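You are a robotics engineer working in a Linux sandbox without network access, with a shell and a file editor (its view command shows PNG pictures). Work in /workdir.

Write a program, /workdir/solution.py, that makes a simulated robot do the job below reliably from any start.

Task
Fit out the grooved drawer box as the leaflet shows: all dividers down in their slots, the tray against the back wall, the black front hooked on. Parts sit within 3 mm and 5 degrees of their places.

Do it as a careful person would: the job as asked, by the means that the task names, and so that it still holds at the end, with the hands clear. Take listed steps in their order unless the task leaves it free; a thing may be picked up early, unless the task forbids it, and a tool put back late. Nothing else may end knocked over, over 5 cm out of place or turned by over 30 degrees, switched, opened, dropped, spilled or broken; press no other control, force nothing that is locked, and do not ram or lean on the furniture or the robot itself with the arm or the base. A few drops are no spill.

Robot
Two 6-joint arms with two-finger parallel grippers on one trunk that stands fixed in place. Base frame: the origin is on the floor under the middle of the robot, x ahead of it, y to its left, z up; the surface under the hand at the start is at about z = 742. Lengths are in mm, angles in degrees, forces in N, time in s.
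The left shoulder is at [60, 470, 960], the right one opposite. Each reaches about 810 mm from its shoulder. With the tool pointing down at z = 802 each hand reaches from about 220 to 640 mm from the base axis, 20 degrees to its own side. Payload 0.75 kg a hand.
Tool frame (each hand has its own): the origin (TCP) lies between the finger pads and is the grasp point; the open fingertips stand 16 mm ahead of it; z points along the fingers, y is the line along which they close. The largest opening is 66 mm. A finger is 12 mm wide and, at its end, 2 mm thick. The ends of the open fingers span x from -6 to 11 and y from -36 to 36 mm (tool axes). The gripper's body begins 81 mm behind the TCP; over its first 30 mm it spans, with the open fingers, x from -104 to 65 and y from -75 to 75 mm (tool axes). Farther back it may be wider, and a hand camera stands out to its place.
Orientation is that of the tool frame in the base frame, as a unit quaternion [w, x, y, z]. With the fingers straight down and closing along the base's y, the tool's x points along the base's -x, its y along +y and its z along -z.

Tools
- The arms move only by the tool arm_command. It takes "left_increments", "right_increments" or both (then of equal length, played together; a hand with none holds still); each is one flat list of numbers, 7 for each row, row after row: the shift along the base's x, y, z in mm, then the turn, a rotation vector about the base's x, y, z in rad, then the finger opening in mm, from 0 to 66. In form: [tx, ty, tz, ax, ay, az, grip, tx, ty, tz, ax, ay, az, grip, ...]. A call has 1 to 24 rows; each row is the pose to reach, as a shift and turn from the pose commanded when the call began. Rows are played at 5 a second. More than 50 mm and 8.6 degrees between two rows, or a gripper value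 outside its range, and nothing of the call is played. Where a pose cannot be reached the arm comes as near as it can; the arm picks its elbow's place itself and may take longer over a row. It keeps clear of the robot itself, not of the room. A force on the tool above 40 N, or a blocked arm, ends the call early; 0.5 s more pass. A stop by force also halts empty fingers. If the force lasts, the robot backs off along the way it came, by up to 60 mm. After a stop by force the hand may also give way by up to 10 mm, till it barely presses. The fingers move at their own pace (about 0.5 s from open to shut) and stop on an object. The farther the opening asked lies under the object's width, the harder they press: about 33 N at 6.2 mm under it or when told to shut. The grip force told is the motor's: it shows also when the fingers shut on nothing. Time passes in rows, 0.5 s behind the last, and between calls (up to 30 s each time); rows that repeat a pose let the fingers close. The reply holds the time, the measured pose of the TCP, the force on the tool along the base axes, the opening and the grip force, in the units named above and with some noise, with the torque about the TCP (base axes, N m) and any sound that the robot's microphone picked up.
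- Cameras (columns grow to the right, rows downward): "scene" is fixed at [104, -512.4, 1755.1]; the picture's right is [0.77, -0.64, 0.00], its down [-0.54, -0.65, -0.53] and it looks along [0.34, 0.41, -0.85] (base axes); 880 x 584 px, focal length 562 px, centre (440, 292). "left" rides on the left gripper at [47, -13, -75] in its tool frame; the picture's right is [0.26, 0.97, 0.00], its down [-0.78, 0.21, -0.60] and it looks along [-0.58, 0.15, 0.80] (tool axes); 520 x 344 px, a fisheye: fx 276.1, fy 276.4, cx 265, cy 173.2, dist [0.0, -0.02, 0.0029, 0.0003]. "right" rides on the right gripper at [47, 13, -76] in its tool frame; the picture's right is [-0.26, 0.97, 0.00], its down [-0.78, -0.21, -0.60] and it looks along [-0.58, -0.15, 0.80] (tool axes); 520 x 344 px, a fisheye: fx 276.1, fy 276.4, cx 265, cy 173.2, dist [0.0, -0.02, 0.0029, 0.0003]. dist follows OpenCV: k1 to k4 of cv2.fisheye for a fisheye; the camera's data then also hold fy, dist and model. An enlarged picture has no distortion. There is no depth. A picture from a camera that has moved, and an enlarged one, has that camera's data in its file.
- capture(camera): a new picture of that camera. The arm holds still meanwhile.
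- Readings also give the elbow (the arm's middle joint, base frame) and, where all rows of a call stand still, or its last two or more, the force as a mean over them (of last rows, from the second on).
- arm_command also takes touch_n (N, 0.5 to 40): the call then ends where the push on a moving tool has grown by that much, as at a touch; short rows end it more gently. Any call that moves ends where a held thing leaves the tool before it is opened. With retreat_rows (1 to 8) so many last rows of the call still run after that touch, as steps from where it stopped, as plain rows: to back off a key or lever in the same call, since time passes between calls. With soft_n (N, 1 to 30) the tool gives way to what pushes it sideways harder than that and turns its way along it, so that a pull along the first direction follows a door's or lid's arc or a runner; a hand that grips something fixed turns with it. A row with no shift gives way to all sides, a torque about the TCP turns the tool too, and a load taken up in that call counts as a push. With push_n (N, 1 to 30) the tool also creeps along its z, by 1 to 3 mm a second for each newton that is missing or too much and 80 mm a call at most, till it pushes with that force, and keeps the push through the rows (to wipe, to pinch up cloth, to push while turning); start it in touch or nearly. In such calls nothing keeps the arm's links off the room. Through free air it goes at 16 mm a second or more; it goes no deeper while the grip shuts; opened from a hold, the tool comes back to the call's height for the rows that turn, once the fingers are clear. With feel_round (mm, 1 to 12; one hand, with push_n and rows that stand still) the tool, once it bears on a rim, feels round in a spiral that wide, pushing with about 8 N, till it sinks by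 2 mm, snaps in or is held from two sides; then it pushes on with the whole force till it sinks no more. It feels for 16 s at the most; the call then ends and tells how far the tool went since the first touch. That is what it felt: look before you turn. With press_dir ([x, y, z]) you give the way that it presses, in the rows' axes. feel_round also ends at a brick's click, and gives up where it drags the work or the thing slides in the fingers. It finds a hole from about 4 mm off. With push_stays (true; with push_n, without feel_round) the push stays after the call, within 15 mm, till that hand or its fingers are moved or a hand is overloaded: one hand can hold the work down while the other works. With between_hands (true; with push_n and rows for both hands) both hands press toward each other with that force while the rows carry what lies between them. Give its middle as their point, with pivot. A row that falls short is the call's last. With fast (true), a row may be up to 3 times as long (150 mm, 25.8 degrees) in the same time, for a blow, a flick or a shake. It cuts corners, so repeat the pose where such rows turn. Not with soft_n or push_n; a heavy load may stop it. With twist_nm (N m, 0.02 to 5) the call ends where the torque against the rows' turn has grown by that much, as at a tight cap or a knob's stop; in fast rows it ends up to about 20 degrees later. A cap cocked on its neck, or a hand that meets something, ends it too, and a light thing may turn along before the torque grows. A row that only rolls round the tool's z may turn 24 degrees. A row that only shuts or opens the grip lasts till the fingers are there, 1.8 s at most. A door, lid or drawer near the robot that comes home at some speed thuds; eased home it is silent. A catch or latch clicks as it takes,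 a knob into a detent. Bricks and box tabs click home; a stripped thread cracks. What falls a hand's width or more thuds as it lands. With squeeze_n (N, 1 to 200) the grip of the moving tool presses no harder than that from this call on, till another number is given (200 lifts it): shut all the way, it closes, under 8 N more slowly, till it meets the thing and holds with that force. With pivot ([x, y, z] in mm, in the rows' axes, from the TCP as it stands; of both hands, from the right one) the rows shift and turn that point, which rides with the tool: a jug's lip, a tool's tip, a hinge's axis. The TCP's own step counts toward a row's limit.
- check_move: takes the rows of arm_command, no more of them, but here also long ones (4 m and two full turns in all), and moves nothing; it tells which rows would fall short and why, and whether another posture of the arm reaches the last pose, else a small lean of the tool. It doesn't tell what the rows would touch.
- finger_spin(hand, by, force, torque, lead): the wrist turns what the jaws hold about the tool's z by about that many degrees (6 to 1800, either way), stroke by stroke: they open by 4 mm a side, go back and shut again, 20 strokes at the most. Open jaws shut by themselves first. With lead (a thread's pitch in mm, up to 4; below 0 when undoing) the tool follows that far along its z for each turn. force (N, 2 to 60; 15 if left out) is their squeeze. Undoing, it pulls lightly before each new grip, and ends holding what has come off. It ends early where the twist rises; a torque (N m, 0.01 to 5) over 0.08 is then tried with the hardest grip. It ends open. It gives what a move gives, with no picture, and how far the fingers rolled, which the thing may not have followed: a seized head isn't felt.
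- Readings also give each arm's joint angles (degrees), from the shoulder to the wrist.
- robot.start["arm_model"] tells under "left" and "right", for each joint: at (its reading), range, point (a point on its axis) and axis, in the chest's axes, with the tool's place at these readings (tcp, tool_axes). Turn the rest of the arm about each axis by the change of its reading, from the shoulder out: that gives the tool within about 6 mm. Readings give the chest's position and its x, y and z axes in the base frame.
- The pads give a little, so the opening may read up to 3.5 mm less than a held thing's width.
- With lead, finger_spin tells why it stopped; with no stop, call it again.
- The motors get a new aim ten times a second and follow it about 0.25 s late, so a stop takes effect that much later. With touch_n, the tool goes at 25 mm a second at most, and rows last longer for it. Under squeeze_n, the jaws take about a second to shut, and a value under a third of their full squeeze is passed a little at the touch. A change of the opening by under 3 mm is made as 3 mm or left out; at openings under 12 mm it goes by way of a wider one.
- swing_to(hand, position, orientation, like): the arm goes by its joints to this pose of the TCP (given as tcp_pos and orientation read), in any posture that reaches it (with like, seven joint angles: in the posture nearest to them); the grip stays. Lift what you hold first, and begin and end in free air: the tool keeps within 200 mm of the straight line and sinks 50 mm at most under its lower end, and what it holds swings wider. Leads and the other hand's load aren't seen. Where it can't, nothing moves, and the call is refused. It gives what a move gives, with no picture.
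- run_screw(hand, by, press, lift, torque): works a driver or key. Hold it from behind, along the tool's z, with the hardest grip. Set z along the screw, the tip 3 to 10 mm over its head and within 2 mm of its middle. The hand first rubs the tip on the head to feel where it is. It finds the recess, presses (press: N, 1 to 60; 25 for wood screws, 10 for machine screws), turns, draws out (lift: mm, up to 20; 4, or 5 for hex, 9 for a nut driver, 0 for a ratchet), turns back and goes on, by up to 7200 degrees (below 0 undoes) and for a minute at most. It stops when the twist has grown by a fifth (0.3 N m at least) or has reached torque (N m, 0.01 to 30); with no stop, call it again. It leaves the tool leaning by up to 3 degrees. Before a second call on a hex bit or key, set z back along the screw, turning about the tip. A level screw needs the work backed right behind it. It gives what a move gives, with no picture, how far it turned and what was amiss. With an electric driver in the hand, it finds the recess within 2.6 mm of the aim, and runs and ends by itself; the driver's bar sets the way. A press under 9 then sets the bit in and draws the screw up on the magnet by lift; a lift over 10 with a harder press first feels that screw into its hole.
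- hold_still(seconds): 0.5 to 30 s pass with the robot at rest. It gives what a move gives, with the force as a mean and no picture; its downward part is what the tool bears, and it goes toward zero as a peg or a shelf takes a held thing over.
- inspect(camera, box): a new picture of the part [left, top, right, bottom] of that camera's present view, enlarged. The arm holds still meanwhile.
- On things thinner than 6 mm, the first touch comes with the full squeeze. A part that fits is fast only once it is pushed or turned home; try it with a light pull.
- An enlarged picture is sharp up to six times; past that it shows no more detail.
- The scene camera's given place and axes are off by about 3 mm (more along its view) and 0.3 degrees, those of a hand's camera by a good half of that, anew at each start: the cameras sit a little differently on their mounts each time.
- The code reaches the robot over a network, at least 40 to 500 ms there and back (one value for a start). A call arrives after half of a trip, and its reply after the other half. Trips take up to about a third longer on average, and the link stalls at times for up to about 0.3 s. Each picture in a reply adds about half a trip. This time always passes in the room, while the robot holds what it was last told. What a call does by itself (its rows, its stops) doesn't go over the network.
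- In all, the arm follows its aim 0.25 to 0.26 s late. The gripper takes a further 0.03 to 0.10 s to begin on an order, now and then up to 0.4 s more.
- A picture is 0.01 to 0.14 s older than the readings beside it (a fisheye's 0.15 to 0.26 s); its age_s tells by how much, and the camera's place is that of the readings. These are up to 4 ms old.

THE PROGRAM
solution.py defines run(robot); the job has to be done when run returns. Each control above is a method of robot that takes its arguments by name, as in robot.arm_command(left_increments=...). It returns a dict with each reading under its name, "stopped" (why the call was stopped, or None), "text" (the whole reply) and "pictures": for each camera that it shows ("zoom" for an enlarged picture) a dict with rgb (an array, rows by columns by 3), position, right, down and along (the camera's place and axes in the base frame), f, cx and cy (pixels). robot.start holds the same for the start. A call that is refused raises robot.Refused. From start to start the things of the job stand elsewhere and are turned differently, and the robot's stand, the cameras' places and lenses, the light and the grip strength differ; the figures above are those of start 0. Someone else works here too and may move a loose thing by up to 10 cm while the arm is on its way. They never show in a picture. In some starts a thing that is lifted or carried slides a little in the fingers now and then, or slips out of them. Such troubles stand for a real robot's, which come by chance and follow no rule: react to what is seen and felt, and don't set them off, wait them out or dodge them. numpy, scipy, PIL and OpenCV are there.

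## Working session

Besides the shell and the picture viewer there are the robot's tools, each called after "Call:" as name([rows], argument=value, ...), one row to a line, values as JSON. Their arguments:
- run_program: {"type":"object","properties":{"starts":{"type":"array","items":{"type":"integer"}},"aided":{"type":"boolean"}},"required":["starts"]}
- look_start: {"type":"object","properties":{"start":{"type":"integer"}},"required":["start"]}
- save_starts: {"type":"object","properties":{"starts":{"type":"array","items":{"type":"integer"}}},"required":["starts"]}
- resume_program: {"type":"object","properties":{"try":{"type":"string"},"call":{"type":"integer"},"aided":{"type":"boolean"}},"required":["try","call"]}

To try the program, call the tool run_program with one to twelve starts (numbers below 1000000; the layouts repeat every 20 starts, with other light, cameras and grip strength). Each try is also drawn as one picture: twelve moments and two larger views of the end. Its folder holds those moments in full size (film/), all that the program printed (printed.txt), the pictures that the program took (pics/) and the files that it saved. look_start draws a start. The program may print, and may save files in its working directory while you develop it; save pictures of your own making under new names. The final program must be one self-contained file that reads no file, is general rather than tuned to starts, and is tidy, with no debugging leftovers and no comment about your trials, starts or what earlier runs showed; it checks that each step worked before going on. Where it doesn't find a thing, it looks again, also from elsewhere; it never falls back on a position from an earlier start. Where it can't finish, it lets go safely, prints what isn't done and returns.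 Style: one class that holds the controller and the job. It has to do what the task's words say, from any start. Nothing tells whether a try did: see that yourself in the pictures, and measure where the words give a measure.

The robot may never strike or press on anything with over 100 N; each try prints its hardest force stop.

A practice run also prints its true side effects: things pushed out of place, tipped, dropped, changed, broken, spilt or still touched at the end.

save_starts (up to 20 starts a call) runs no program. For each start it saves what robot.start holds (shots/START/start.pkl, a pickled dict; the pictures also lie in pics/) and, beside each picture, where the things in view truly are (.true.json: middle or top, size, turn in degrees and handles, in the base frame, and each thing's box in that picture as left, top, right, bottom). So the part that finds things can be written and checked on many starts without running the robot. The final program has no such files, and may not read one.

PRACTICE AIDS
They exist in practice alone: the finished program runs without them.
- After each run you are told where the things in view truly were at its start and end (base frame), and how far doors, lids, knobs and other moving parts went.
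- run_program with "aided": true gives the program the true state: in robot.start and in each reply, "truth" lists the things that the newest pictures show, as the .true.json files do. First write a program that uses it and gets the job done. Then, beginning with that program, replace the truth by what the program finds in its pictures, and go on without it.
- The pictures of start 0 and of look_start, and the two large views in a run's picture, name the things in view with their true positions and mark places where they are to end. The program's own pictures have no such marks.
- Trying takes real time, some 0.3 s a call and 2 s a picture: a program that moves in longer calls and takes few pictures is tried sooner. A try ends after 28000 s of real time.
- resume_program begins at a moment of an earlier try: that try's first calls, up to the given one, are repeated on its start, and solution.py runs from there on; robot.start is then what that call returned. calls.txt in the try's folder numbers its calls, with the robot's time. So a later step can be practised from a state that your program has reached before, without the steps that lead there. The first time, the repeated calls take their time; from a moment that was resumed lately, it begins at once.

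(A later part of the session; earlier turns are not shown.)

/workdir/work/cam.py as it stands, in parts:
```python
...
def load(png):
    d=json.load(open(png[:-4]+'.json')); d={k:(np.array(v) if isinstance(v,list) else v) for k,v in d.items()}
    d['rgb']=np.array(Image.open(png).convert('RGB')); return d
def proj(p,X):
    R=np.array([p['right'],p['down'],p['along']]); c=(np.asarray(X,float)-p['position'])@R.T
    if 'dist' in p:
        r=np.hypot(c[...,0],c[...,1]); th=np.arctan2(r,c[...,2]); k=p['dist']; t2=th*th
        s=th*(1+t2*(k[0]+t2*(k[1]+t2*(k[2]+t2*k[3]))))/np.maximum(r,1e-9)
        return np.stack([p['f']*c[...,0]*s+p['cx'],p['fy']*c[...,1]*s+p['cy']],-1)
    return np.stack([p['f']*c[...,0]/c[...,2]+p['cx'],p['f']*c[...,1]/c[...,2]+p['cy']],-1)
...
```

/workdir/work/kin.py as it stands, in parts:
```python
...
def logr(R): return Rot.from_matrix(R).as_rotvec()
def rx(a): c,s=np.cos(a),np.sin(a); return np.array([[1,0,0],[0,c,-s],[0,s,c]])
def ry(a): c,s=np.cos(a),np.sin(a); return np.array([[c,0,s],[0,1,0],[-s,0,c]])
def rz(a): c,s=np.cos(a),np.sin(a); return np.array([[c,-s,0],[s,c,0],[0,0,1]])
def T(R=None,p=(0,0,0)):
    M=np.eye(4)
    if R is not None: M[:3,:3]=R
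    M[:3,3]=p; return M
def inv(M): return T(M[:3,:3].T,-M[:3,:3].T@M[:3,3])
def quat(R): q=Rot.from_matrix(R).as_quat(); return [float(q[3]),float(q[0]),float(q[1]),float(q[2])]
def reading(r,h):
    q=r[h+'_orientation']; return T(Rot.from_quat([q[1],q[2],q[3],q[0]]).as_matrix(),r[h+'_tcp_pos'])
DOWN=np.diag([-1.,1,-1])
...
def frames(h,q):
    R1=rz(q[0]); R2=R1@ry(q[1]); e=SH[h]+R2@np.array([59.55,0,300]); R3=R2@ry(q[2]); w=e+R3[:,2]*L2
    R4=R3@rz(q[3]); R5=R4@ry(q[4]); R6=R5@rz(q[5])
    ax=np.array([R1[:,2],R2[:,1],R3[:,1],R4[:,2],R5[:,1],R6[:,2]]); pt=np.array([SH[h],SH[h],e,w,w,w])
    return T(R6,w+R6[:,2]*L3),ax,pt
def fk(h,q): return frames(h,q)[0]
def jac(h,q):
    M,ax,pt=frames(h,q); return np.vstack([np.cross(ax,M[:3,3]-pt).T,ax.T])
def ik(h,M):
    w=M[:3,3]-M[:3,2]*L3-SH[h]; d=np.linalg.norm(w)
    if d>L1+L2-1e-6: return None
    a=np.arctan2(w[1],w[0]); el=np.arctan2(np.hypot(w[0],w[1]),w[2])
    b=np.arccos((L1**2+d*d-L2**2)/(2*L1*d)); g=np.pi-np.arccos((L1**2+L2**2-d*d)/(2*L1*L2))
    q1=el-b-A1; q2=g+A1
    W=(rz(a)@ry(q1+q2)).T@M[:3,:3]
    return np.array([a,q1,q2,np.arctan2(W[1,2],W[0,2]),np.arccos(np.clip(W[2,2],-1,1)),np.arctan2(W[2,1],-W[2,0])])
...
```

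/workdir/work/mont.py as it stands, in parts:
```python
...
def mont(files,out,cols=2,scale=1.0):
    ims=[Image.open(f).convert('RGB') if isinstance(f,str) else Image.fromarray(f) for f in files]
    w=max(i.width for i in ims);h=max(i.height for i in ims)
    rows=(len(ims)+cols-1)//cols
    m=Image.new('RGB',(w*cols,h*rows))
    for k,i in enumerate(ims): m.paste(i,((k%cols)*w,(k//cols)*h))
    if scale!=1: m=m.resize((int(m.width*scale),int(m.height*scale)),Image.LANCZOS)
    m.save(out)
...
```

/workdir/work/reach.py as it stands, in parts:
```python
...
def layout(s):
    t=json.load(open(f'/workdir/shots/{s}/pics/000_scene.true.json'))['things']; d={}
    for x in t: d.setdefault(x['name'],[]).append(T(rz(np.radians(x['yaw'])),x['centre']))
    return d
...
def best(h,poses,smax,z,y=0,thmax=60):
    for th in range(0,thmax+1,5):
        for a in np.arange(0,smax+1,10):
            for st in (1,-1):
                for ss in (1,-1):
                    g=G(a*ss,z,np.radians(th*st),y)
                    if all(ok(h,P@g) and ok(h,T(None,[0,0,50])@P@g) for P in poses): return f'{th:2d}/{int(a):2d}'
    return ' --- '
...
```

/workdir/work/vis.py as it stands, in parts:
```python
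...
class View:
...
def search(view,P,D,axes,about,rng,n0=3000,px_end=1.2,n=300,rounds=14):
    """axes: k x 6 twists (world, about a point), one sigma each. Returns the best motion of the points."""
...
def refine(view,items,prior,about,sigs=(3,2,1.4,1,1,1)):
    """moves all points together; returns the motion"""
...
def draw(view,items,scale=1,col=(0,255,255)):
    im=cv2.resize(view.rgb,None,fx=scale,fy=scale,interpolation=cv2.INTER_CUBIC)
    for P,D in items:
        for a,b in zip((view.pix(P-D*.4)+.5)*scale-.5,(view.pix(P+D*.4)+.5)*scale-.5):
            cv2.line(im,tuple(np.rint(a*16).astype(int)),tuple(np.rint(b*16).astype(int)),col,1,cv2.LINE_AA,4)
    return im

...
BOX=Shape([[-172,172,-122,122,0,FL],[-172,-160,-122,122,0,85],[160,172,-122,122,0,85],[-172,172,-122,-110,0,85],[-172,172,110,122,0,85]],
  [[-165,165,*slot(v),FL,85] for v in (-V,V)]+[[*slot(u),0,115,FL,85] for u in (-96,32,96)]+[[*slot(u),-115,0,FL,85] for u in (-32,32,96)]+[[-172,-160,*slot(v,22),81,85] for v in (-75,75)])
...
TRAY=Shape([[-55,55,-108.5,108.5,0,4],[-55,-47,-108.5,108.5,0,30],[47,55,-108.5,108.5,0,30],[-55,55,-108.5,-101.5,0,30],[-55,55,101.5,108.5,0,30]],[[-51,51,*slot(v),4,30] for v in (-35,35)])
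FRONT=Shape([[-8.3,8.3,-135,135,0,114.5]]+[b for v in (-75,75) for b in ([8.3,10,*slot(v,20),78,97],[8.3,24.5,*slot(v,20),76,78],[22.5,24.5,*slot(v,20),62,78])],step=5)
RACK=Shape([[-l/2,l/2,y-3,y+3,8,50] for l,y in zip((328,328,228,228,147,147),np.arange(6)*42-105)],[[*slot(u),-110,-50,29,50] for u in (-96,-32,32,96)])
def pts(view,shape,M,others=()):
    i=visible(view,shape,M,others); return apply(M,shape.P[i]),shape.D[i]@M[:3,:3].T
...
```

View /workdir/work/v.png

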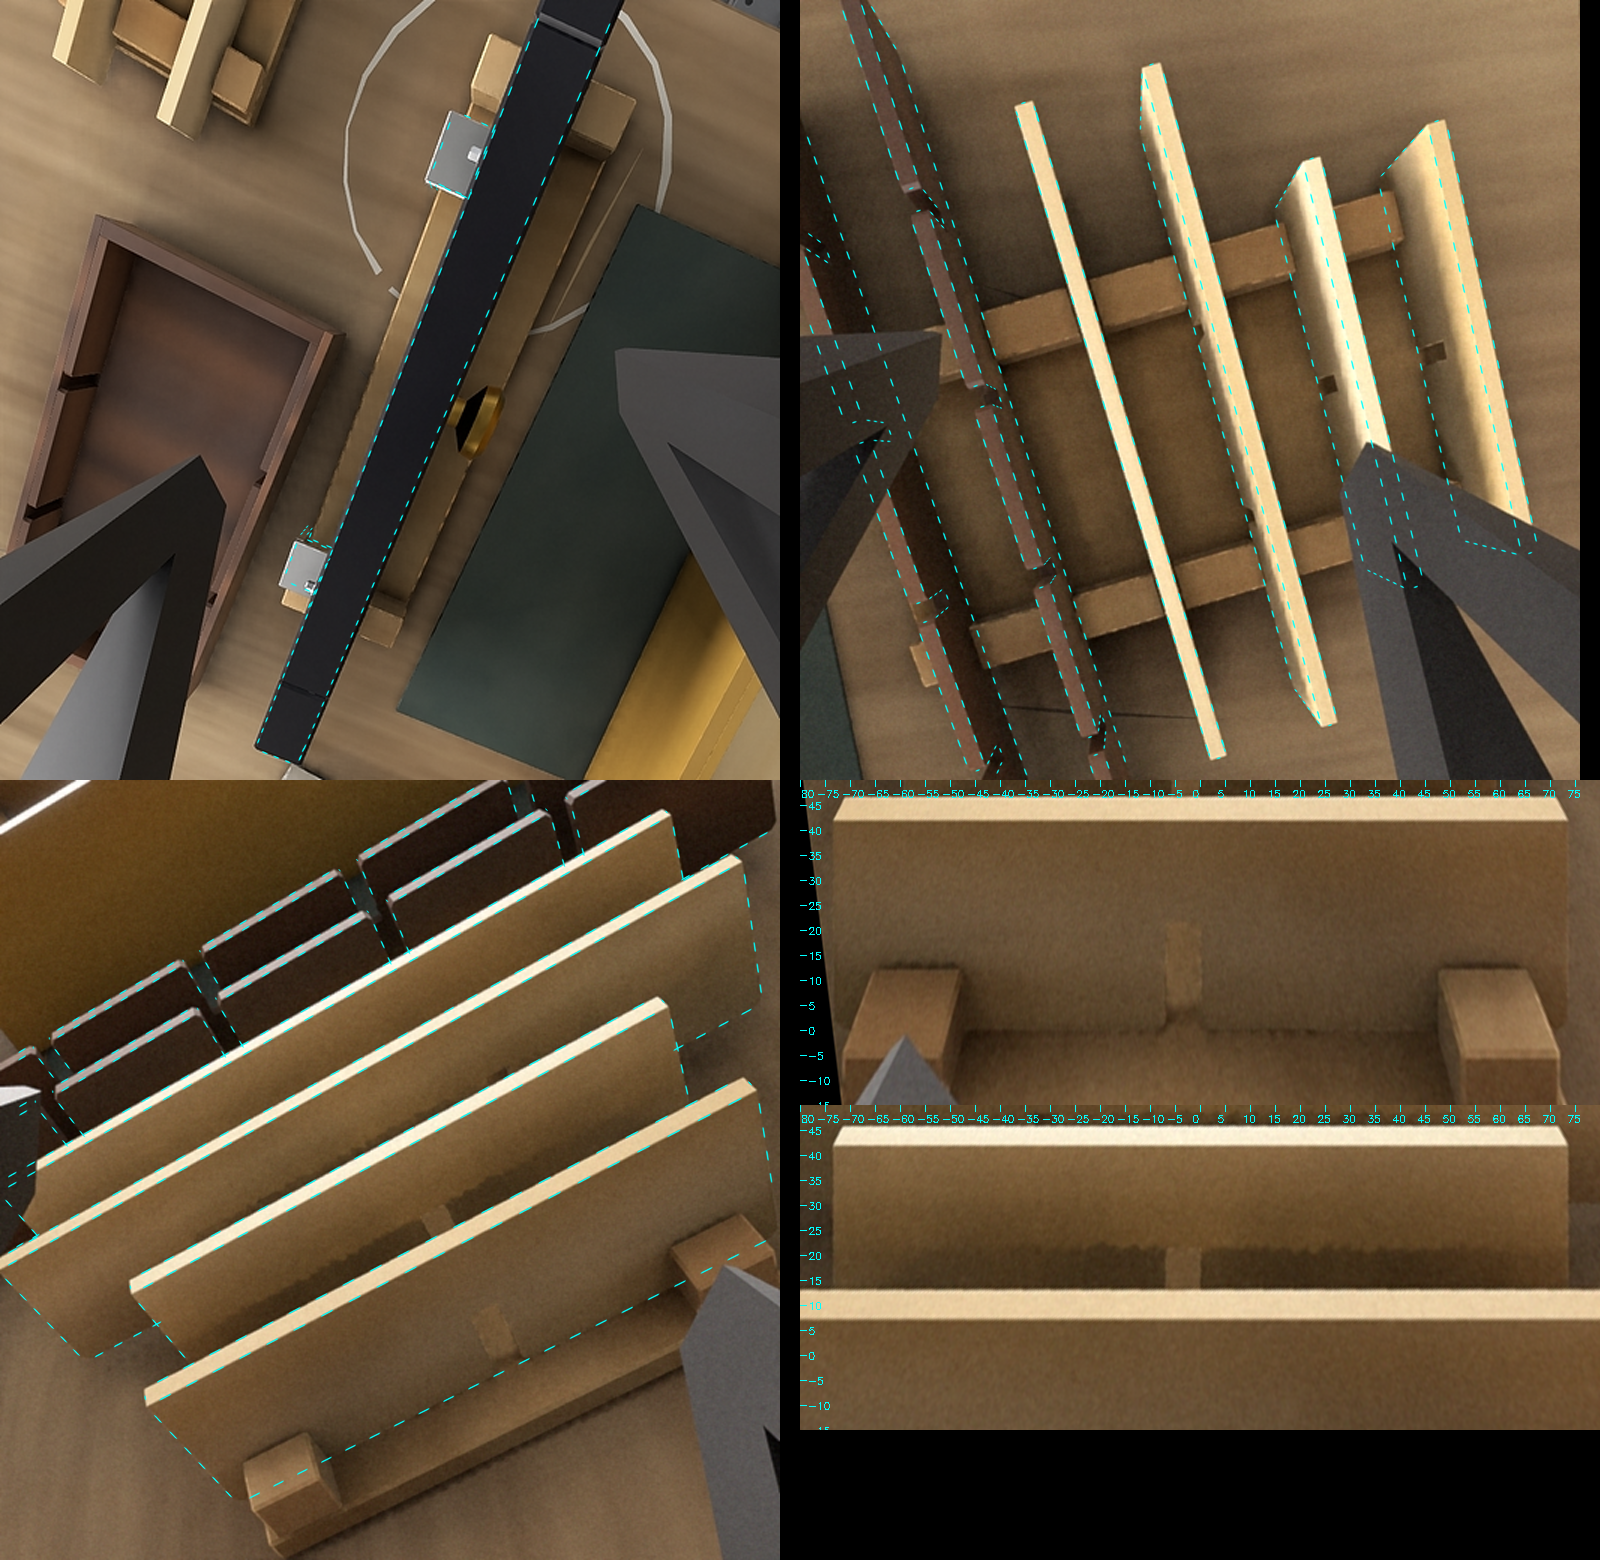

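```bash
cd /workdir; cat > solution.py <<'EOF'
import numpy as np, pickle, sys
sys.path.insert(0,'/workdir/work')
from kin import *
from cam import proj
PARK={'right':([130,-200,1000],rz(1.3)@DOWN),'left':([300,700,1000],rz(0.7)@DOWN)}
def run(robot):
    tr={}
    for t in robot.start['truth']: tr.setdefault(t['name'],[]).append(t)
    rng=np.random.default_rng(1); log=[]
    def park(h): robot.swing_to(hand=h,position=PARK[h][0],orientation=quat(PARK[h][1]))
    park('right'); park('left')
    p=robot.capture(camera='scene')['pictures']['scene']
    def zoom(X,half,tag):
        u=proj(p,X); hh=half*p['f']/np.linalg.norm(X-p['position'])
        r=robot.hold_still(seconds=0.5)
        q=robot.inspect(camera='scene',box=[int(u[0]-hh),int(u[1]-hh*.66),int(u[0]+hh),int(u[1]+hh*.66)])['pictures']['zoom']
        log.append((tag,None,r,q))
    def fr(n): t=tr[n][0]; return np.array(t['centre']),rz(np.radians(t['yaw']))
    c,R=fr('grooved drawer box'); zoom(c,250,'box'); zoom(fr('cross divider')[0],240,'rack'); zoom((fr('top tray')[0]+fr('hook-on drawer front')[0])/2,280,'right')
    for h in ('left','right'):
        sg=1 if h=='left' else -1; n=0
        if h=='right': park('left')
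        while n<24:
            yaw=rng.uniform(-2.2,2.2); Rt=rz(yaw)@ry(rng.uniform(-.5,.5))@rx(rng.uniform(-.2,.2))@DOWN
            P=np.array([rng.uniform(330,520),sg*rng.uniform(-30,330),rng.uniform(930,1030)])
            M=T(Rt,P); q=ik(h,M)
            if q is None or np.degrees(q[1])>65 or abs(np.degrees(q[4]))>120 or abs(q[5])>2.8: continue
            eye=P+Rt@[47,-13*sg,-75]; d=Rt@np.array([-.4,.13*sg,.9]); hit=eye+d*(790-eye[2])/d[2]
            if not(330<hit[0]<620 and (-100<hit[1]<380 if sg>0 else -400<hit[1]<80)): continue
            try: robot.swing_to(hand=h,position=list(P),orientation=quat(Rt))
            except robot.Refused as e: continue
            n+=1; cmd=M
            for k in range(3 if n%4==0 else 1):
                if k:
                    for s in (1,0):
                        new=fk(h,q+s*(-1)**k*np.radians([2.5,2.5,-2.5,2,2,3]))
                        robot.arm_command(**{h+'_increments':[float(x) for x in list(new[:3,3]-cmd[:3,3])+list(logr(new[:3,:3]@cmd[:3,:3].T))+[66]]}); cmd=new
                r=robot.hold_still(seconds=0.5)
                z=robot.inspect(camera=h,box=[90,2,430,342])['pictures']['zoom']
                log.append((h,k,r,z))
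    park('left')
    for yaw,o in ((0,66),(0,0),(1.57,0),(-1.57,0)):
        a=np.arctan2(*(np.array([400,-200])-p['position'][:2])[::-1]); e=np.array([400,-200,1000])-p['position']; e/=np.linalg.norm(e)
        Rt=rz(a)@ry(np.arcsin(-e[2]))@rz(yaw)@DOWN
        try: robot.swing_to(hand='right',position=[400,-200,950],orientation=quat(Rt))
        except robot.Refused as e: print(e); continue
        robot.arm_command(right_increments=[0,0,0,0,0,0,o]*4)
        zoom(np.array([400,-200,950])-Rt[:,2]*80,200,'grip')
    pickle.dump(log,open('log.pkl','wb'))
EOF
```

```text
(no output)
```

Call:
run_program(starts=[3,16], aided=true)

```text
start 3: the program ran to its end; ended at 273 s after 255 calls; force stops 0; side effects: none; picture: runs/006_start3/film.png
truly, at the start (base frame, mm): grooved drawer box middle [491.0, -2.0, 784.0], turned -173.0 degrees; long divider middle [493.0, 236.0, 769.0], turned 9.0 degrees; cross divider middle [481.0, 320.0, 769.0], turned 9.0 degrees; short divider middle [468.0, 403.0, 769.0], turned 9.0 degrees; long divider middle [487.0, 278.0, 769.0], turned 9.0 degrees; cross divider middle [474.0, 361.0, 769.0], turned 9.0 degrees; short divider middle [462.0, 444.0, 769.0], turned 9.0 degrees; top tray middle [558.0, -384.0, 755.0], turned -93.0 degrees; tray divider middle [354.0, -406.0, 761.0], turned -6.0 degrees; tray divider middle [349.0, -450.0, 761.0], turned -6.0 degrees; hook-on drawer front middle [457.0, -274.0, 805.0], turned -90.0 degrees; divider holder middle [477.0, 340.0, 751.0], turned -81.0 degrees; front holder middle [457.0, -275.0, 754.0], turned -90.0 degrees
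truly, at the end (base frame, mm): grooved drawer box middle [491.0, -2.0, 784.0], turned -173.0 degrees; long divider middle [493.0, 236.0, 769.0], turned 9.0 degrees; cross divider middle [481.0, 320.0, 769.0], turned 9.0 degrees; short divider middle [468.0, 403.0, 769.0], turned 9.0 degrees; long divider middle [487.0, 278.0, 769.0], turned 9.0 degrees; cross divider middle [474.0, 361.0, 769.0], turned 9.0 degrees; short divider middle [462.0, 444.0, 769.0], turned 9.0 degrees; top tray middle [558.0, -384.0, 755.0], turned -93.0 degrees; tray divider middle [354.0, -406.0, 761.0], turned -6.0 degrees; tray divider middle [349.0, -450.0, 761.0], turned -6.0 degrees; hook-on drawer front middle [457.0, -274.0, 805.0], turned -90.0 degrees; front holder middle [457.0, -275.0, 754.0], turned -90.0 degrees; small holder middle [351.0, -428.0, 747.0], turned -96.0 degrees
it found no way there; nothing moved
it found no way there; nothing moved
it found no way there; nothing moved
it found no way there; nothing moved

start 16: the program ran to its end; ended at 342 s after 255 calls; force stops 0; side effects: none; picture: runs/006_start16/film.png
truly, at the start (base frame, mm): grooved drawer box middle [495.0, 11.0, 784.0], turned 170.0 degrees; long divider middle [497.0, 261.0, 769.0], turned -7.0 degrees; cross divider middle [507.0, 344.0, 769.0], turned -7.0 degrees; short divider middle [518.0, 428.0, 769.0], turned -7.0 degrees; long divider middle [502.0, 303.0, 769.0], turned -7.0 degrees; cross divider middle [513.0, 386.0, 769.0], turned -7.0 degrees; short divider middle [523.0, 469.0, 769.0], turned -7.0 degrees; top tray middle [625.0, -431.0, 755.0], turned -95.0 degrees; tray divider middle [409.0, -417.0, 761.0], turned 33.0 degrees; tray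 divider middle [433.0, -454.0, 761.0], turned 33.0 degrees; hook-on drawer front middle [429.0, -294.0, 805.0], turned -92.0 degrees; divider holder middle [510.0, 365.0, 751.0], turned -97.0 degrees; front holder middle [429.0, -295.0, 754.0], turned -92.0 degrees; small holder middle [421.0, -436.0, 747.0], turned -57.0 degrees
truly, at the end (base frame, mm): grooved drawer box middle [495.0, 11.0, 784.0], turned 170.0 degrees; long divider middle [497.0, 261.0, 769.0], turned -7.0 degrees; cross divider middle [507.0, 344.0, 769.0], turned -7.0 degrees; short divider middle [518.0, 428.0, 769.0], turned -7.0 degrees; long divider middle [502.0, 303.0, 769.0], turned -7.0 degrees; cross divider middle [513.0, 386.0, 769.0], turned -7.0 degrees; short divider middle [523.0, 469.0, 769.0], turned -7.0 degrees; top tray middle [625.0, -431.0, 755.0], turned -95.0 degrees; tray divider middle [409.0, -417.0, 761.0], turned 33.0 degrees; tray divider middle [433.0, -454.0, 761.0], turned 33.0 degrees; hook-on drawer front middle [429.0, -294.0, 805.0], turned -92.0 degrees; front holder middle [429.0, -295.0, 754.0], turned -92.0 degrees; small holder middle [421.0, -436.0, 747.0], turned -57.0 degrees
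it found no way there; nothing moved
it found no way there; nothing moved
it found no way there; nothing moved
it found no way there; nothing moved
```

```bash
cd /workdir; ls -d runs/*; stat -c '%y %n' runs/00[67]*/solution.py runs/00[67]*/film.png; cat runs/00[67]*/printed.txt
```

```text
runs/002_start2
runs/003_start2
runs/004_start2
runs/005_start3
runs/006_start16
runs/006_start3
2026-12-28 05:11:49.176308826 +0000 runs/006_start16/solution.py
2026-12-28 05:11:50.373529547 +0000 runs/006_start3/solution.py
1970-01-01 00:00:00.000000000 +0000 runs/006_start16/film.png
1970-01-01 00:00:00.000000000 +0000 runs/006_start3/film.png
it found no way there; nothing moved
it found no way there; nothing moved
it found no way there; nothing moved
it found no way there; nothing moved
it found no way there; nothing moved
it found no way there; nothing moved
it found no way there; nothing moved
it found no way there; nothing moved
```

```bash
cd /workdir/work; cat > c1.py <<'EOF'
import pickle,sys
from vis import *; from mont import mont; from reach import layout
np.set_printoptions(suppress=True,linewidth=200,precision=2,floatmode='fixed',sign=' ')
rng=np.random.default_rng(0)
def joint(v,items):
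    L=[pts(v,s,M,[(s2.solids,M2) for s2,M2 in items if s2 is not s]) for s,M in items]
    return np.concatenate([a for a,b in L]),np.concatenate([b for a,b in L])
def flat(M,z): return T(rz(np.arctan2(M[1,0],M[0,0])),[M[0,3],M[1,3],z])
for run,s in (('006_start3',3),('006_start16',16)):
    log=pickle.load(open(f'../runs/{run}/log.pkl','rb')); d=layout(s)
    W={'box':[BOX,flat(d['grooved drawer box'][0],742)],'rack':[RACK,flat(d['cross divider'][0]@T(None,[0,21,0]),740)],'tray':[TRAY,flat(d['top tray'][0],740)],'front':[FRONT,flat(d['hook-on drawer front'][0]@T(None,[1,0,0]),748)]}
    # the scene camera's error from the truth
    vs={t:View(q) for t,k,r,q in log[:3]}; use={'box':'box','rack':'rack','tray':'right','front':'right'}
    offs={}
    for n,(sh,M) in W.items():
        v=vs[use[n]]; S,sc=search(v,*pts(v,sh,M),np.diag([6,6,.01,1e-5,1e-5,.02]),M[:3,3],rng); N=S@M
        S,r,w,H=refine(v,[pts(v,sh,N)],np.array([10,10,.01,1e-5,1e-5,.1]),N[:3,3]); N=S@N; print(n,sc,(N-M)[:3,3]); offs[n]=N
    for n in W: M=W[n][1]; W[n][1]=T(offs[n][:3,:3],M[:3,3])
    items=[tuple(x) for x in W.values()]; out=[]; ims=[]; last={}
    for h,k,r,q in log[3:]:
        v=View(q); eye=v.pose[:3,3].copy(); best=None
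        for tr in range(3):
            v.pose=v.told.copy()
            if tr==0 and h in last: v.pose=v.told@last[h]
            for it in range(2):
                f=1 if it==0 and not(tr==0 and h in last) else .3
                S,sc=search(v,*joint(v,items),np.diag([5]*3+[.05]*3)*f,eye,rng,n0=4000,rounds=16); v.pose=inv(S)@v.pose
            S,rr,w,H=refine(v,[joint(v,items)],np.array([10,10,10,.1,.1,.1]),eye); v.pose=inv(S)@v.pose
            if best is None or w.mean()>best[0]: best=(w.mean(),v.pose.copy(),len(w))
            if best[0]>.5: break
        v.pose=best[1]; E=inv(v.told)@v.pose
        if best[0]>.45: last[h]=E
        out.append((h,k,r,v.told,v.pose,best[0],best[2])); ims.append(draw(v,[joint(v,items)]))
    pickle.dump(out,open(f'cal{s}.pkl','wb')); mont(ims[::6],f'v{s}.png',4,.75)
    for h,k,r,told,pose,w,n in out[::3]:
        M=reading(r,h); Tt=pose@inv(told)@M; E=inv(M)@Tt
        print(h[0],k,'%.2f'%w,n,'base',(Tt-M)[:3,3],np.degrees(logr(Tt[:3,:3]@M[:3,:3].T)),'tool',E[:3,3],np.degrees(logr(E[:3,:3])))
EOF
time python3 c1.py
```

```text
box 0.8371916 [ 4.13  1.35 -0.00]
rack 0.5731484 [ 4.35  1.81 -0.00]
tray 0.7583514 [ 3.63  0.58 -0.00]
front 0.69773936 [ 4.41  1.49 -0.01]
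l 0 0.59 956 base [-0.40 -0.24 -0.05] [-1.13  0.99  1.86] tool [-0.11 -0.45  0.04] [ 0.83 -0.63 -2.15]
l 0 0.49 956 base [ 1.32  0.88  1.40] [-1.53  0.73  2.10] tool [-0.03  1.65 -1.33] [ 0.15 -1.05 -2.48]
l 0 0.52 793 base [ 1.59  1.49  1.23] [-1.49  0.80  2.19] tool [-0.23  2.20 -1.18] [ 0.35 -0.70 -2.66]
l 0 0.52 1153 base [-0.96 -0.04 -0.74] [-1.03  0.38  1.84] tool [-0.30 -0.90  0.77] [ 0.47 -1.19 -1.72]
l 0 0.41 611 base [-0.69  1.54  0.17] [-1.00  1.07  2.10] tool [-1.54  0.66 -0.24] [-0.88  1.26 -2.05]
l 0 0.57 661 base [-0.34 -0.62  0.88] [-0.76  1.00  1.81] tool [-0.88 -0.33 -0.64] [ 0.37 -1.11 -1.87]
l 0 0.44 917 base [-2.09  1.82  0.86] [-1.41  0.75  1.82] tool [-2.32  1.14 -1.32] [-0.87  1.15 -1.95]
l 0 0.47 1058 base [-0.11  1.62  0.40] [-0.81  0.99  1.73] tool [-0.66  1.46 -0.48] [ 0.52  1.34 -1.60]
l 0 0.48 1156 base [-1.04  1.10 -2.43] [-0.95  0.14  1.74] tool [ 0.03 -0.99  2.69] [ 1.16 -0.75 -1.43]
l 0 0.54 1099 base [-0.24 -0.46  1.09] [-1.14  0.72  2.11] tool [-0.74 -0.21 -0.93] [ 0.08 -1.19 -2.20]
l 0 0.43 603 base [-1.38  1.60 -0.59] [-1.23  0.60  2.22] tool [-1.72  1.32  0.29] [-0.12  1.34 -2.23]
l 0 0.48 694 base [-0.49  1.66 -0.28] [-1.47  0.59  2.25] tool [-1.73 -0.22 -0.22] [-0.49  1.32 -2.36]
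r 0 0.66 243 base [ 5.80  7.63  2.07] [-2.77 -3.08  4.71] tool [ 1.55  9.43 -2.21] [-2.53 -3.76 -4.34]
r 0 0.53 652 base [ 1.44  4.85  1.54] [-3.55 -2.99  2.97] tool [-3.64  2.82 -2.60] [ 4.96 -0.95 -2.20]
r 0 0.59 599 base [ 2.12  6.35 -1.94] [-2.61 -3.93  3.12] tool [ 4.00  5.29  2.14] [-1.67 -4.35 -3.21]
r 0 0.51 403 base [ 3.38  8.05  0.05] [-2.84 -3.46  3.22] tool [ 6.77  5.13 -1.99] [-3.44 -3.63 -2.33]
r 0 0.55 501 base [ 0.99  5.04 -5.41] [-3.18 -3.49  2.59] tool [ 2.94  3.12  6.11] [-1.64 -4.38 -2.67]
r 0 0.55 635 base [ 2.76  7.30 -1.11] [-2.40 -3.62  2.20] tool [ 7.12  3.36  0.49] [-3.56 -2.76 -1.85]
r 0 0.55 521 base [ 1.59  7.25 -2.15] [-2.16 -3.90  2.32] tool [ 6.76  3.36  1.69] [-3.38 -3.15 -2.00]
r 0 0.36 583 base [ 0.80  7.66  1.13] [-2.59 -3.55  4.89] tool [ 2.27  7.45 -0.23] [ 0.20 -3.43 -5.61]
r 0 0.67 298 base [ 3.55  5.83  2.29] [-3.14 -3.17  5.01] tool [ 5.49  2.91 -3.65] [-5.09 -1.68 -4.02]
r 0 0.53 470 base [ 0.76  0.82 -4.38] [-3.30 -2.87  3.84] tool [-2.02  0.76  3.98] [ 3.99 -3.16 -2.83]
r 0 0.48 309 base [ 2.48  5.39 -3.21] [-3.30 -3.47  3.68] tool [ 6.06  1.94  2.23] [-4.37 -3.15 -2.72]
r 0 0.48 602 base [ 1.88  3.41 -2.91] [-2.46 -3.15  3.77] tool [-3.60  3.15  0.85] [ 4.44 -2.89 -1.47]
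box 0.73594946 [ 7.84  2.68  0.01]
rack 0.5981518 [ 10.26   5.30   0.01]
tray 0.7202771 [ 6.47  1.52  0.00]
front 0.6964048 [ 8.09  2.89  0.00]
l 0 0.51 954 base [-3.43 -1.84  2.27] [-3.63  0.32  1.02] tool [-1.34 -3.60 -2.36] [ 1.01 -3.29 -1.58]
l 0 0.43 966 base [ 0.89  1.59  2.90] [-3.26 -1.28  2.34] tool [ 0.11  1.57 -3.04] [-1.40 -3.22 -2.32]
l 0 0.40 855 base [ 1.34  1.51  3.27] [-3.00 -1.18  2.51] tool [-1.00  2.06 -3.09] [-0.52 -3.05 -2.66]
l 0 0.43 1221 base [-3.17 -2.66 -2.35] [-3.69 -0.23  0.88] tool [-3.44 -2.58  2.04] [-0.69 -3.65 -0.77]
l 0 0.36 602 base [-1.82 -6.15  2.00] [-3.31  0.13  1.96] tool [ 6.24  2.27 -1.03] [-0.08  3.56 -1.47]
l 0 0.43 717 base [-1.05 -3.07  4.46] [-3.27  0.32  1.49] tool [-4.25 -1.02 -3.35] [-0.52 -3.42 -1.01]
l 0 0.37 899 base [ 0.43 -3.79  3.64] [-3.51  0.05  1.39] tool [ 4.31  1.79 -2.46] [-1.34  3.26 -1.35]
l 0 0.43 1094 base [-3.92 -4.59  0.76] [-3.33  0.53  0.96] tool [ 5.78 -1.86  0.34] [ 2.70  2.22 -0.33]
l 0 0.43 1123 base [-5.67 -1.32 -4.77] [-3.63  0.53  0.69] tool [-2.09 -6.21  3.71] [ 1.60 -3.37 -0.26]
l 0 0.46 1101 base [-1.89 -2.21  1.47] [-3.40 -1.03  2.07] tool [-2.63 -1.75 -0.80] [-1.74 -3.34 -1.65]
l 0 0.31 571 base [-0.32 -6.40  1.44] [-2.81 -0.44  2.14] tool [ 6.55  0.43  0.05] [ 0.86  2.90 -1.87]
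l 0 0.39 705 base [ 0.78 -3.15  3.13] [-2.63 -1.40  2.26] tool [ 3.93  0.80 -2.07] [ 0.80  3.16 -1.84]
r 0 0.59 345 base [-7.65  7.40 -2.17] [ 1.66  0.51  2.87] tool [10.53 -1.48 -2.22] [-1.67  1.80 -2.29]
r 0 0.48 687 base [-5.36  2.55 -0.15] [ 2.28 -0.89  3.06] tool [ 3.03  5.09 -0.39] [-1.00 -2.56 -2.80]
r 0 0.51 662 base [-3.90  8.88  2.52] [ 2.69 -0.77  2.37] tool [ 9.65  1.65 -2.11] [-2.03  1.78 -2.48]
r 0 0.46 484 base [-3.42  9.46 -1.76] [ 2.45  0.51  2.83] tool [10.12 -1.05 -0.89] [-0.83  2.44 -2.76]
r 0 0.54 640 base [-0.38  6.49  4.15] [ 3.03 -1.86  1.67] tool [ 7.20  1.27 -2.45] [-2.12  2.08 -2.58]
r 0 0.50 677 base [-4.09  9.25  1.30] [ 2.77 -0.57  2.82] tool [ 9.43 -3.44 -1.79] [-0.97  2.60 -2.87]
r 0 0.54 634 base [-4.53  8.79  1.16] [ 2.91 -0.44  2.76] tool [ 9.57 -2.38 -1.37] [-1.22  2.57 -2.87]
r 0 0.35 563 base [-6.01  6.40  2.83] [ 1.83 -0.97  1.97] tool [ 7.66  3.90 -3.34] [-2.32  0.15 -1.66]
r 0 0.51 346 base [-3.10  7.42 -2.85] [ 2.29  0.03  2.75] tool [ 7.10 -4.73 -0.09] [-0.30  2.70 -2.33]
r 0 0.50 533 base [-2.52  3.79  1.44] [ 2.92 -2.09  1.54] tool [ 3.30  3.45 -0.28] [-2.51 -1.59 -2.53]
r 0 0.44 249 base [ 2.05  6.98 -0.83] [ 3.38  0.22  1.38] tool [ 7.27  0.85 -0.16] [ 0.61  3.02 -1.97]
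r 0 0.42 623 base [-5.80  4.75 -0.70] [ 3.63 -0.10  1.88] tool [ 3.82  6.35  1.33] [-2.35 -1.57 -2.96]
real	2m13.305s
user	2m12.040s
sys	0m1.628s
```

View /workdir/work/v16.png

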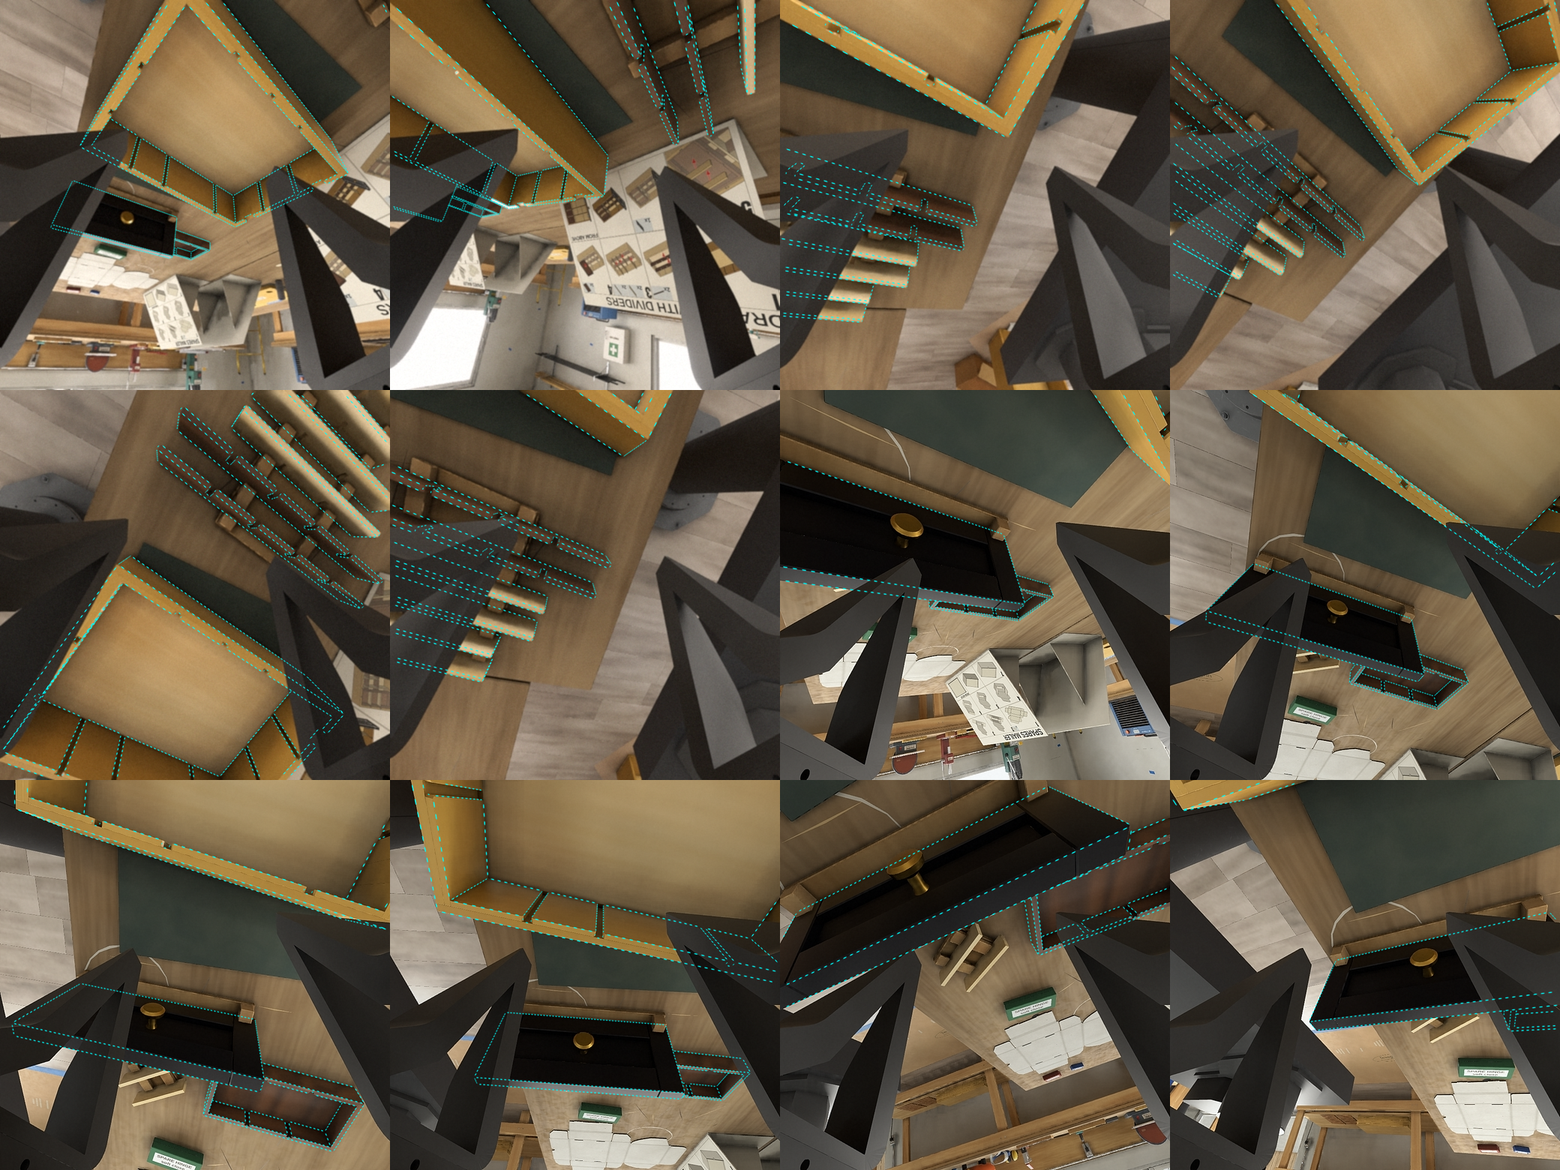

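```bash
cd /workdir/work; cat > c2.py <<'EOF'
import pickle,sys
from vis import *
np.set_printoptions(suppress=True,linewidth=220,precision=2,floatmode='fixed',sign=' ')
def skew(v): return np.array([[0,-v[2],v[1]],[v[2],0,-v[0]],[-v[1],v[0],0]])
def feats(h,M,which):
    q=ik(h,M); F,ax,pt=frames(h,q); J=jac(h,q); p=M[:3,3]; R=M[:3,:3]; out=[];pr=[]
    if 'base' in which:
        B=np.eye(6); B[:3,3:]=-skew(p-[430,0,850]); out.append(B); pr+=[8]*3+[.06]*3
    if 'joint' in which: out.append(J); pr+=[.03]*6
    if 'mount' in which: out.append(np.vstack([R,np.zeros((3,3))])); pr+=[2]*3
    if 'mrot' in which: out.append(np.vstack([np.zeros((3,3)),R])); pr+=[.02]*3
    if 'grav' in which:
        ms=[((pt[1]+pt[2])/2,.8,2),((pt[2]+pt[3])/2,.75,3),(p-R[:,2]*120,.7,5)]
        tau=np.array([sum(m*np.cross(c-pt[j],[0,0,-9.81e-3])@ax[j] for c,m,k in ms if k>j) for j in range(6)])
        out.append((J*tau)[:,1:5]); pr+=[.01]*4
    if 'len' in which:
        out.append(np.vstack([np.array([(pt[2]-pt[1])/300,(pt[3]-pt[2])/300]).T,np.zeros((3,2))])); pr+=[3,3]
    return np.hstack(out),np.array(pr)
for s in (3,16):
  for h in ('left','right'):
    D=[x for x in pickle.load(open(f'cal{s}.pkl','rb')) if x[0]==h and x[5]>.3]
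    Ms=[reading(x[2],h) for x in D]; Ts=[x[4]@inv(x[3])@M for x,M in zip(D,Ms)]
    y=np.array([np.r_[(t-M)[:3,3],logr(t[:3,:3]@M[:3,:3].T)] for t,M in zip(Ts,Ms)])
    sd=np.array([1,1,1,.004,.004,.004])
    for which in (['base','mount'],['joint','mount'],['base','joint','mount'],['base','joint','mount','mrot'],['base','joint','mount','grav'],['base','joint','mount','grav','len','mrot']):
        A=np.array([feats(h,M,which)[0] for M in Ms]); pr=feats(h,Ms[0],which)[1]
        An=(A/sd[:,None]).reshape(-1,len(pr)); x=np.linalg.solve(An.T@An+np.diag(pr**-2.),An.T@(y/sd).ravel()); res=y-A@x
        print(s,h[0],'+'.join(which).ljust(32),res[:,:3].std(0),np.degrees(res[:,3:].std(0)))
        if len(which)==4 and 'grav' in which: print('     ',x[:3],np.degrees(x[3:6]),np.degrees(x[6:12]),x[12:15],np.degrees(x[15:]))
    for i in range(len(D)):
        if D[i][1]==2: d=y[i]-y[i-1]; print('   backlash',d[:3],np.degrees(d[3:]),'joints',np.degrees(np.linalg.solve(jac(h,ik(h,Ms[i])),d)))
EOF
python3 c2.py
```

```text
3 l base+mount                       [ 2.77  1.14  1.91] [ 0.30  0.24  0.22]
3 l joint+mount                      [ 0.62  0.46  0.40] [ 0.13  0.10  0.05]
3 l base+joint+mount                 [ 0.32  0.40  0.33] [ 0.11  0.10  0.04]
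3 l base+joint+mount+mrot            [ 0.31  0.40  0.32] [ 0.07  0.07  0.04]
3 l base+joint+mount+grav            [ 0.31  0.41  0.31] [ 0.11  0.10  0.04]
      [-0.25  1.63  2.33] [-0.19 -0.17  0.02] [ 0.40  0.18  0.28 -1.27 -0.13 -1.35] [-1.16  0.42  0.48] [-0.00 -0.07  0.09 -0.15]
3 l base+joint+mount+grav+len+mrot   [ 0.34  0.34  0.26] [ 0.06  0.07  0.04]
   backlash [-0.03 -0.28 -0.14] [ 0.00 -0.03  0.02] joints [-0.05 -0.00  0.03  0.02 -0.08 -0.06]
   backlash [-0.41 -0.19  0.32] [ 0.04 -0.07  0.01] joints [-0.07 -0.09  0.09  0.06 -0.03 -0.10]
   backlash [-0.10 -0.05 -0.15] [-0.01 -0.05  0.02] joints [-0.02 -0.04  0.09  0.03 -0.10 -0.02]
   backlash [-0.79  0.26  0.06] [-0.09 -0.15  0.01] joints [-0.05 -0.35  0.57  0.04 -0.39  0.00]
   backlash [ 0.06 -0.19  0.11] [ 0.03  0.02  0.02] joints [-0.03  0.03 -0.07  0.03  0.05 -0.08]
   backlash [-0.14  0.12  0.01] [ 0.01  0.01  0.01] joints [ 0.01 -0.02  0.03  0.01  0.00 -0.01]
3 r base+mount                       [ 4.34  4.35  6.34] [ 0.65  0.39  0.80]
3 r joint+mount                      [ 1.09  1.03  0.74] [ 0.19  0.27  0.10]
3 r base+joint+mount                 [ 0.71  0.60  0.62] [ 0.16  0.16  0.08]
3 r base+joint+mount+mrot            [ 0.71  0.60  0.60] [ 0.15  0.14  0.07]
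3 r base+joint+mount+grav            [ 0.72  0.59  0.60] [ 0.15  0.16  0.08]
      [-2.68  1.75 -6.92] [-0.68  0.25 -0.25] [ 1.48 -0.24  0.52 -4.29 -1.36 -1.76] [ 0.93  1.14 -0.97] [-0.01 -0.16 -0.33 -0.06]
3 r base+joint+mount+grav+len+mrot   [ 0.72  0.58  0.59] [ 0.15  0.14  0.07]
   backlash [ 0.31  0.21  0.14] [-0.01  0.03  0.05] joints [ 0.00  0.12 -0.23 -0.00  0.13 -0.07]
   backlash [ 0.50 -0.27  0.13] [ 0.19  0.17  0.00] joints [-0.15  0.02 -0.09  0.23  0.02 -0.18]
   backlash [ 0.31 -0.40 -0.40] [ 0.02  0.07  0.10] joints [-0.07  0.00  0.08  0.04 -0.04 -0.16]
   backlash [-0.06  0.00 -0.34] [-0.00 -0.00  0.04] joints [ 0.01  0.02  0.05 -0.00 -0.07 -0.02]
   backlash [-0.03 -0.15 -0.01] [ 0.08 -0.04 -0.01] joints [-0.04 -0.06  0.10  0.04 -0.09 -0.06]
   backlash [ 0.22  0.39  0.19] [-0.04  0.06  0.00] joints [ 0.02  0.12 -0.22  0.01  0.16  0.02]
16 l base+mount                       [ 3.34  1.67  4.65] [ 0.34  0.83  0.69]
16 l joint+mount                      [ 1.40  1.19  1.29] [ 0.20  0.17  0.19]
16 l base+joint+mount                 [ 0.82  0.58  0.82] [ 0.20  0.18  0.10]
16 l base+joint+mount+mrot            [ 0.81  0.58  0.82] [ 0.21  0.15  0.10]
16 l base+joint+mount+grav            [ 0.79  0.58  0.82] [ 0.19  0.18  0.11]
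      [-2.52  3.83 -4.62] [-0.17  0.34  0.49] [ 0.31 -1.01 -0.02 -2.54 -1.63 -0.06] [ 1.37  0.35  0.39] [ 0.03  0.03  0.26 -0.26]
16 l base+joint+mount+grav+len+mrot   [ 0.76  0.52  0.82] [ 0.20  0.16  0.11]
   backlash [ 0.65  0.15 -0.12] [-0.04  0.06  0.02] joints [ 0.07  0.14 -0.17 -0.06  0.10  0.04]
   backlash [-0.80  0.14 -0.24] [-0.01  0.01  0.14] joints [-0.03 -0.16  0.32 -0.03 -0.14 -0.18]
   backlash [ 0.23 -0.18  0.02] [ 0.04  0.05 -0.05] joints [ 0.00  0.12 -0.21  0.00  0.16  0.01]
   backlash [ 0.23  0.13  0.96] [-0.12  0.04  0.05] joints [ 0.07 -0.02 -0.14 -0.12  0.12 -0.01]
   backlash [-1.64 -0.05  0.35] [ 0.03 -0.12  0.13] joints [-0.16 -0.36  0.41  0.09 -0.21 -0.26]
   backlash [-0.09  0.24  0.20] [ 0.05 -0.10  0.02] joints [-0.00 -0.09  0.10  0.07 -0.10 -0.03]
16 r base+mount                       [ 2.26  2.86  3.30] [ 0.61  1.07  0.64]
16 r joint+mount                      [ 1.46  1.71  1.24] [ 0.20  0.33  0.16]
16 r base+joint+mount                 [ 0.85  0.60  0.66] [ 0.14  0.27  0.15]
16 r base+joint+mount+mrot            [ 0.85  0.60  0.56] [ 0.12  0.18  0.14]
16 r base+joint+mount+grav            [ 0.84  0.58  0.64] [ 0.14  0.27  0.15]
      [-4.12 -4.90 -1.40] [-0.22 -0.06 -0.53] [-0.03  0.14  0.44  1.58 -2.36 -3.10] [ 3.58 -0.08 -2.25] [-0.01 -0.21 -0.20 -0.07]
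16 r base+joint+mount+grav+len+mrot   [ 0.85  0.57  0.56] [ 0.12  0.18  0.14]
   backlash [ 0.15  0.11  0.21] [ 0.07  0.06 -0.02] joints [-0.03  0.07 -0.17  0.08  0.11 -0.03]
   backlash [ 0.05 -0.10 -0.14] [ 0.06  0.03 -0.07] joints [-0.04 -0.02  0.04  0.07 -0.04  0.03]
   backlash [-0.03 -0.21 -0.61] [ 0.06  0.02 -0.01] joints [-0.04 -0.17  0.44  0.06 -0.29 -0.01]
   backlash [-0.22 -0.10  0.02] [ 0.07 -0.00 -0.02] joints [-0.01 -0.07  0.09  0.06 -0.08 -0.01]
   backlash [ 0.08 -0.46 -0.32] [ 0.12 -0.10 -0.05] joints [-0.09 -0.10  0.21  0.06 -0.23 -0.11]
   backlash [ 0.61  0.18  0.20] [ 0.06  0.05 -0.08] joints [-0.07  0.11 -0.22  0.07  0.11 -0.01]
```

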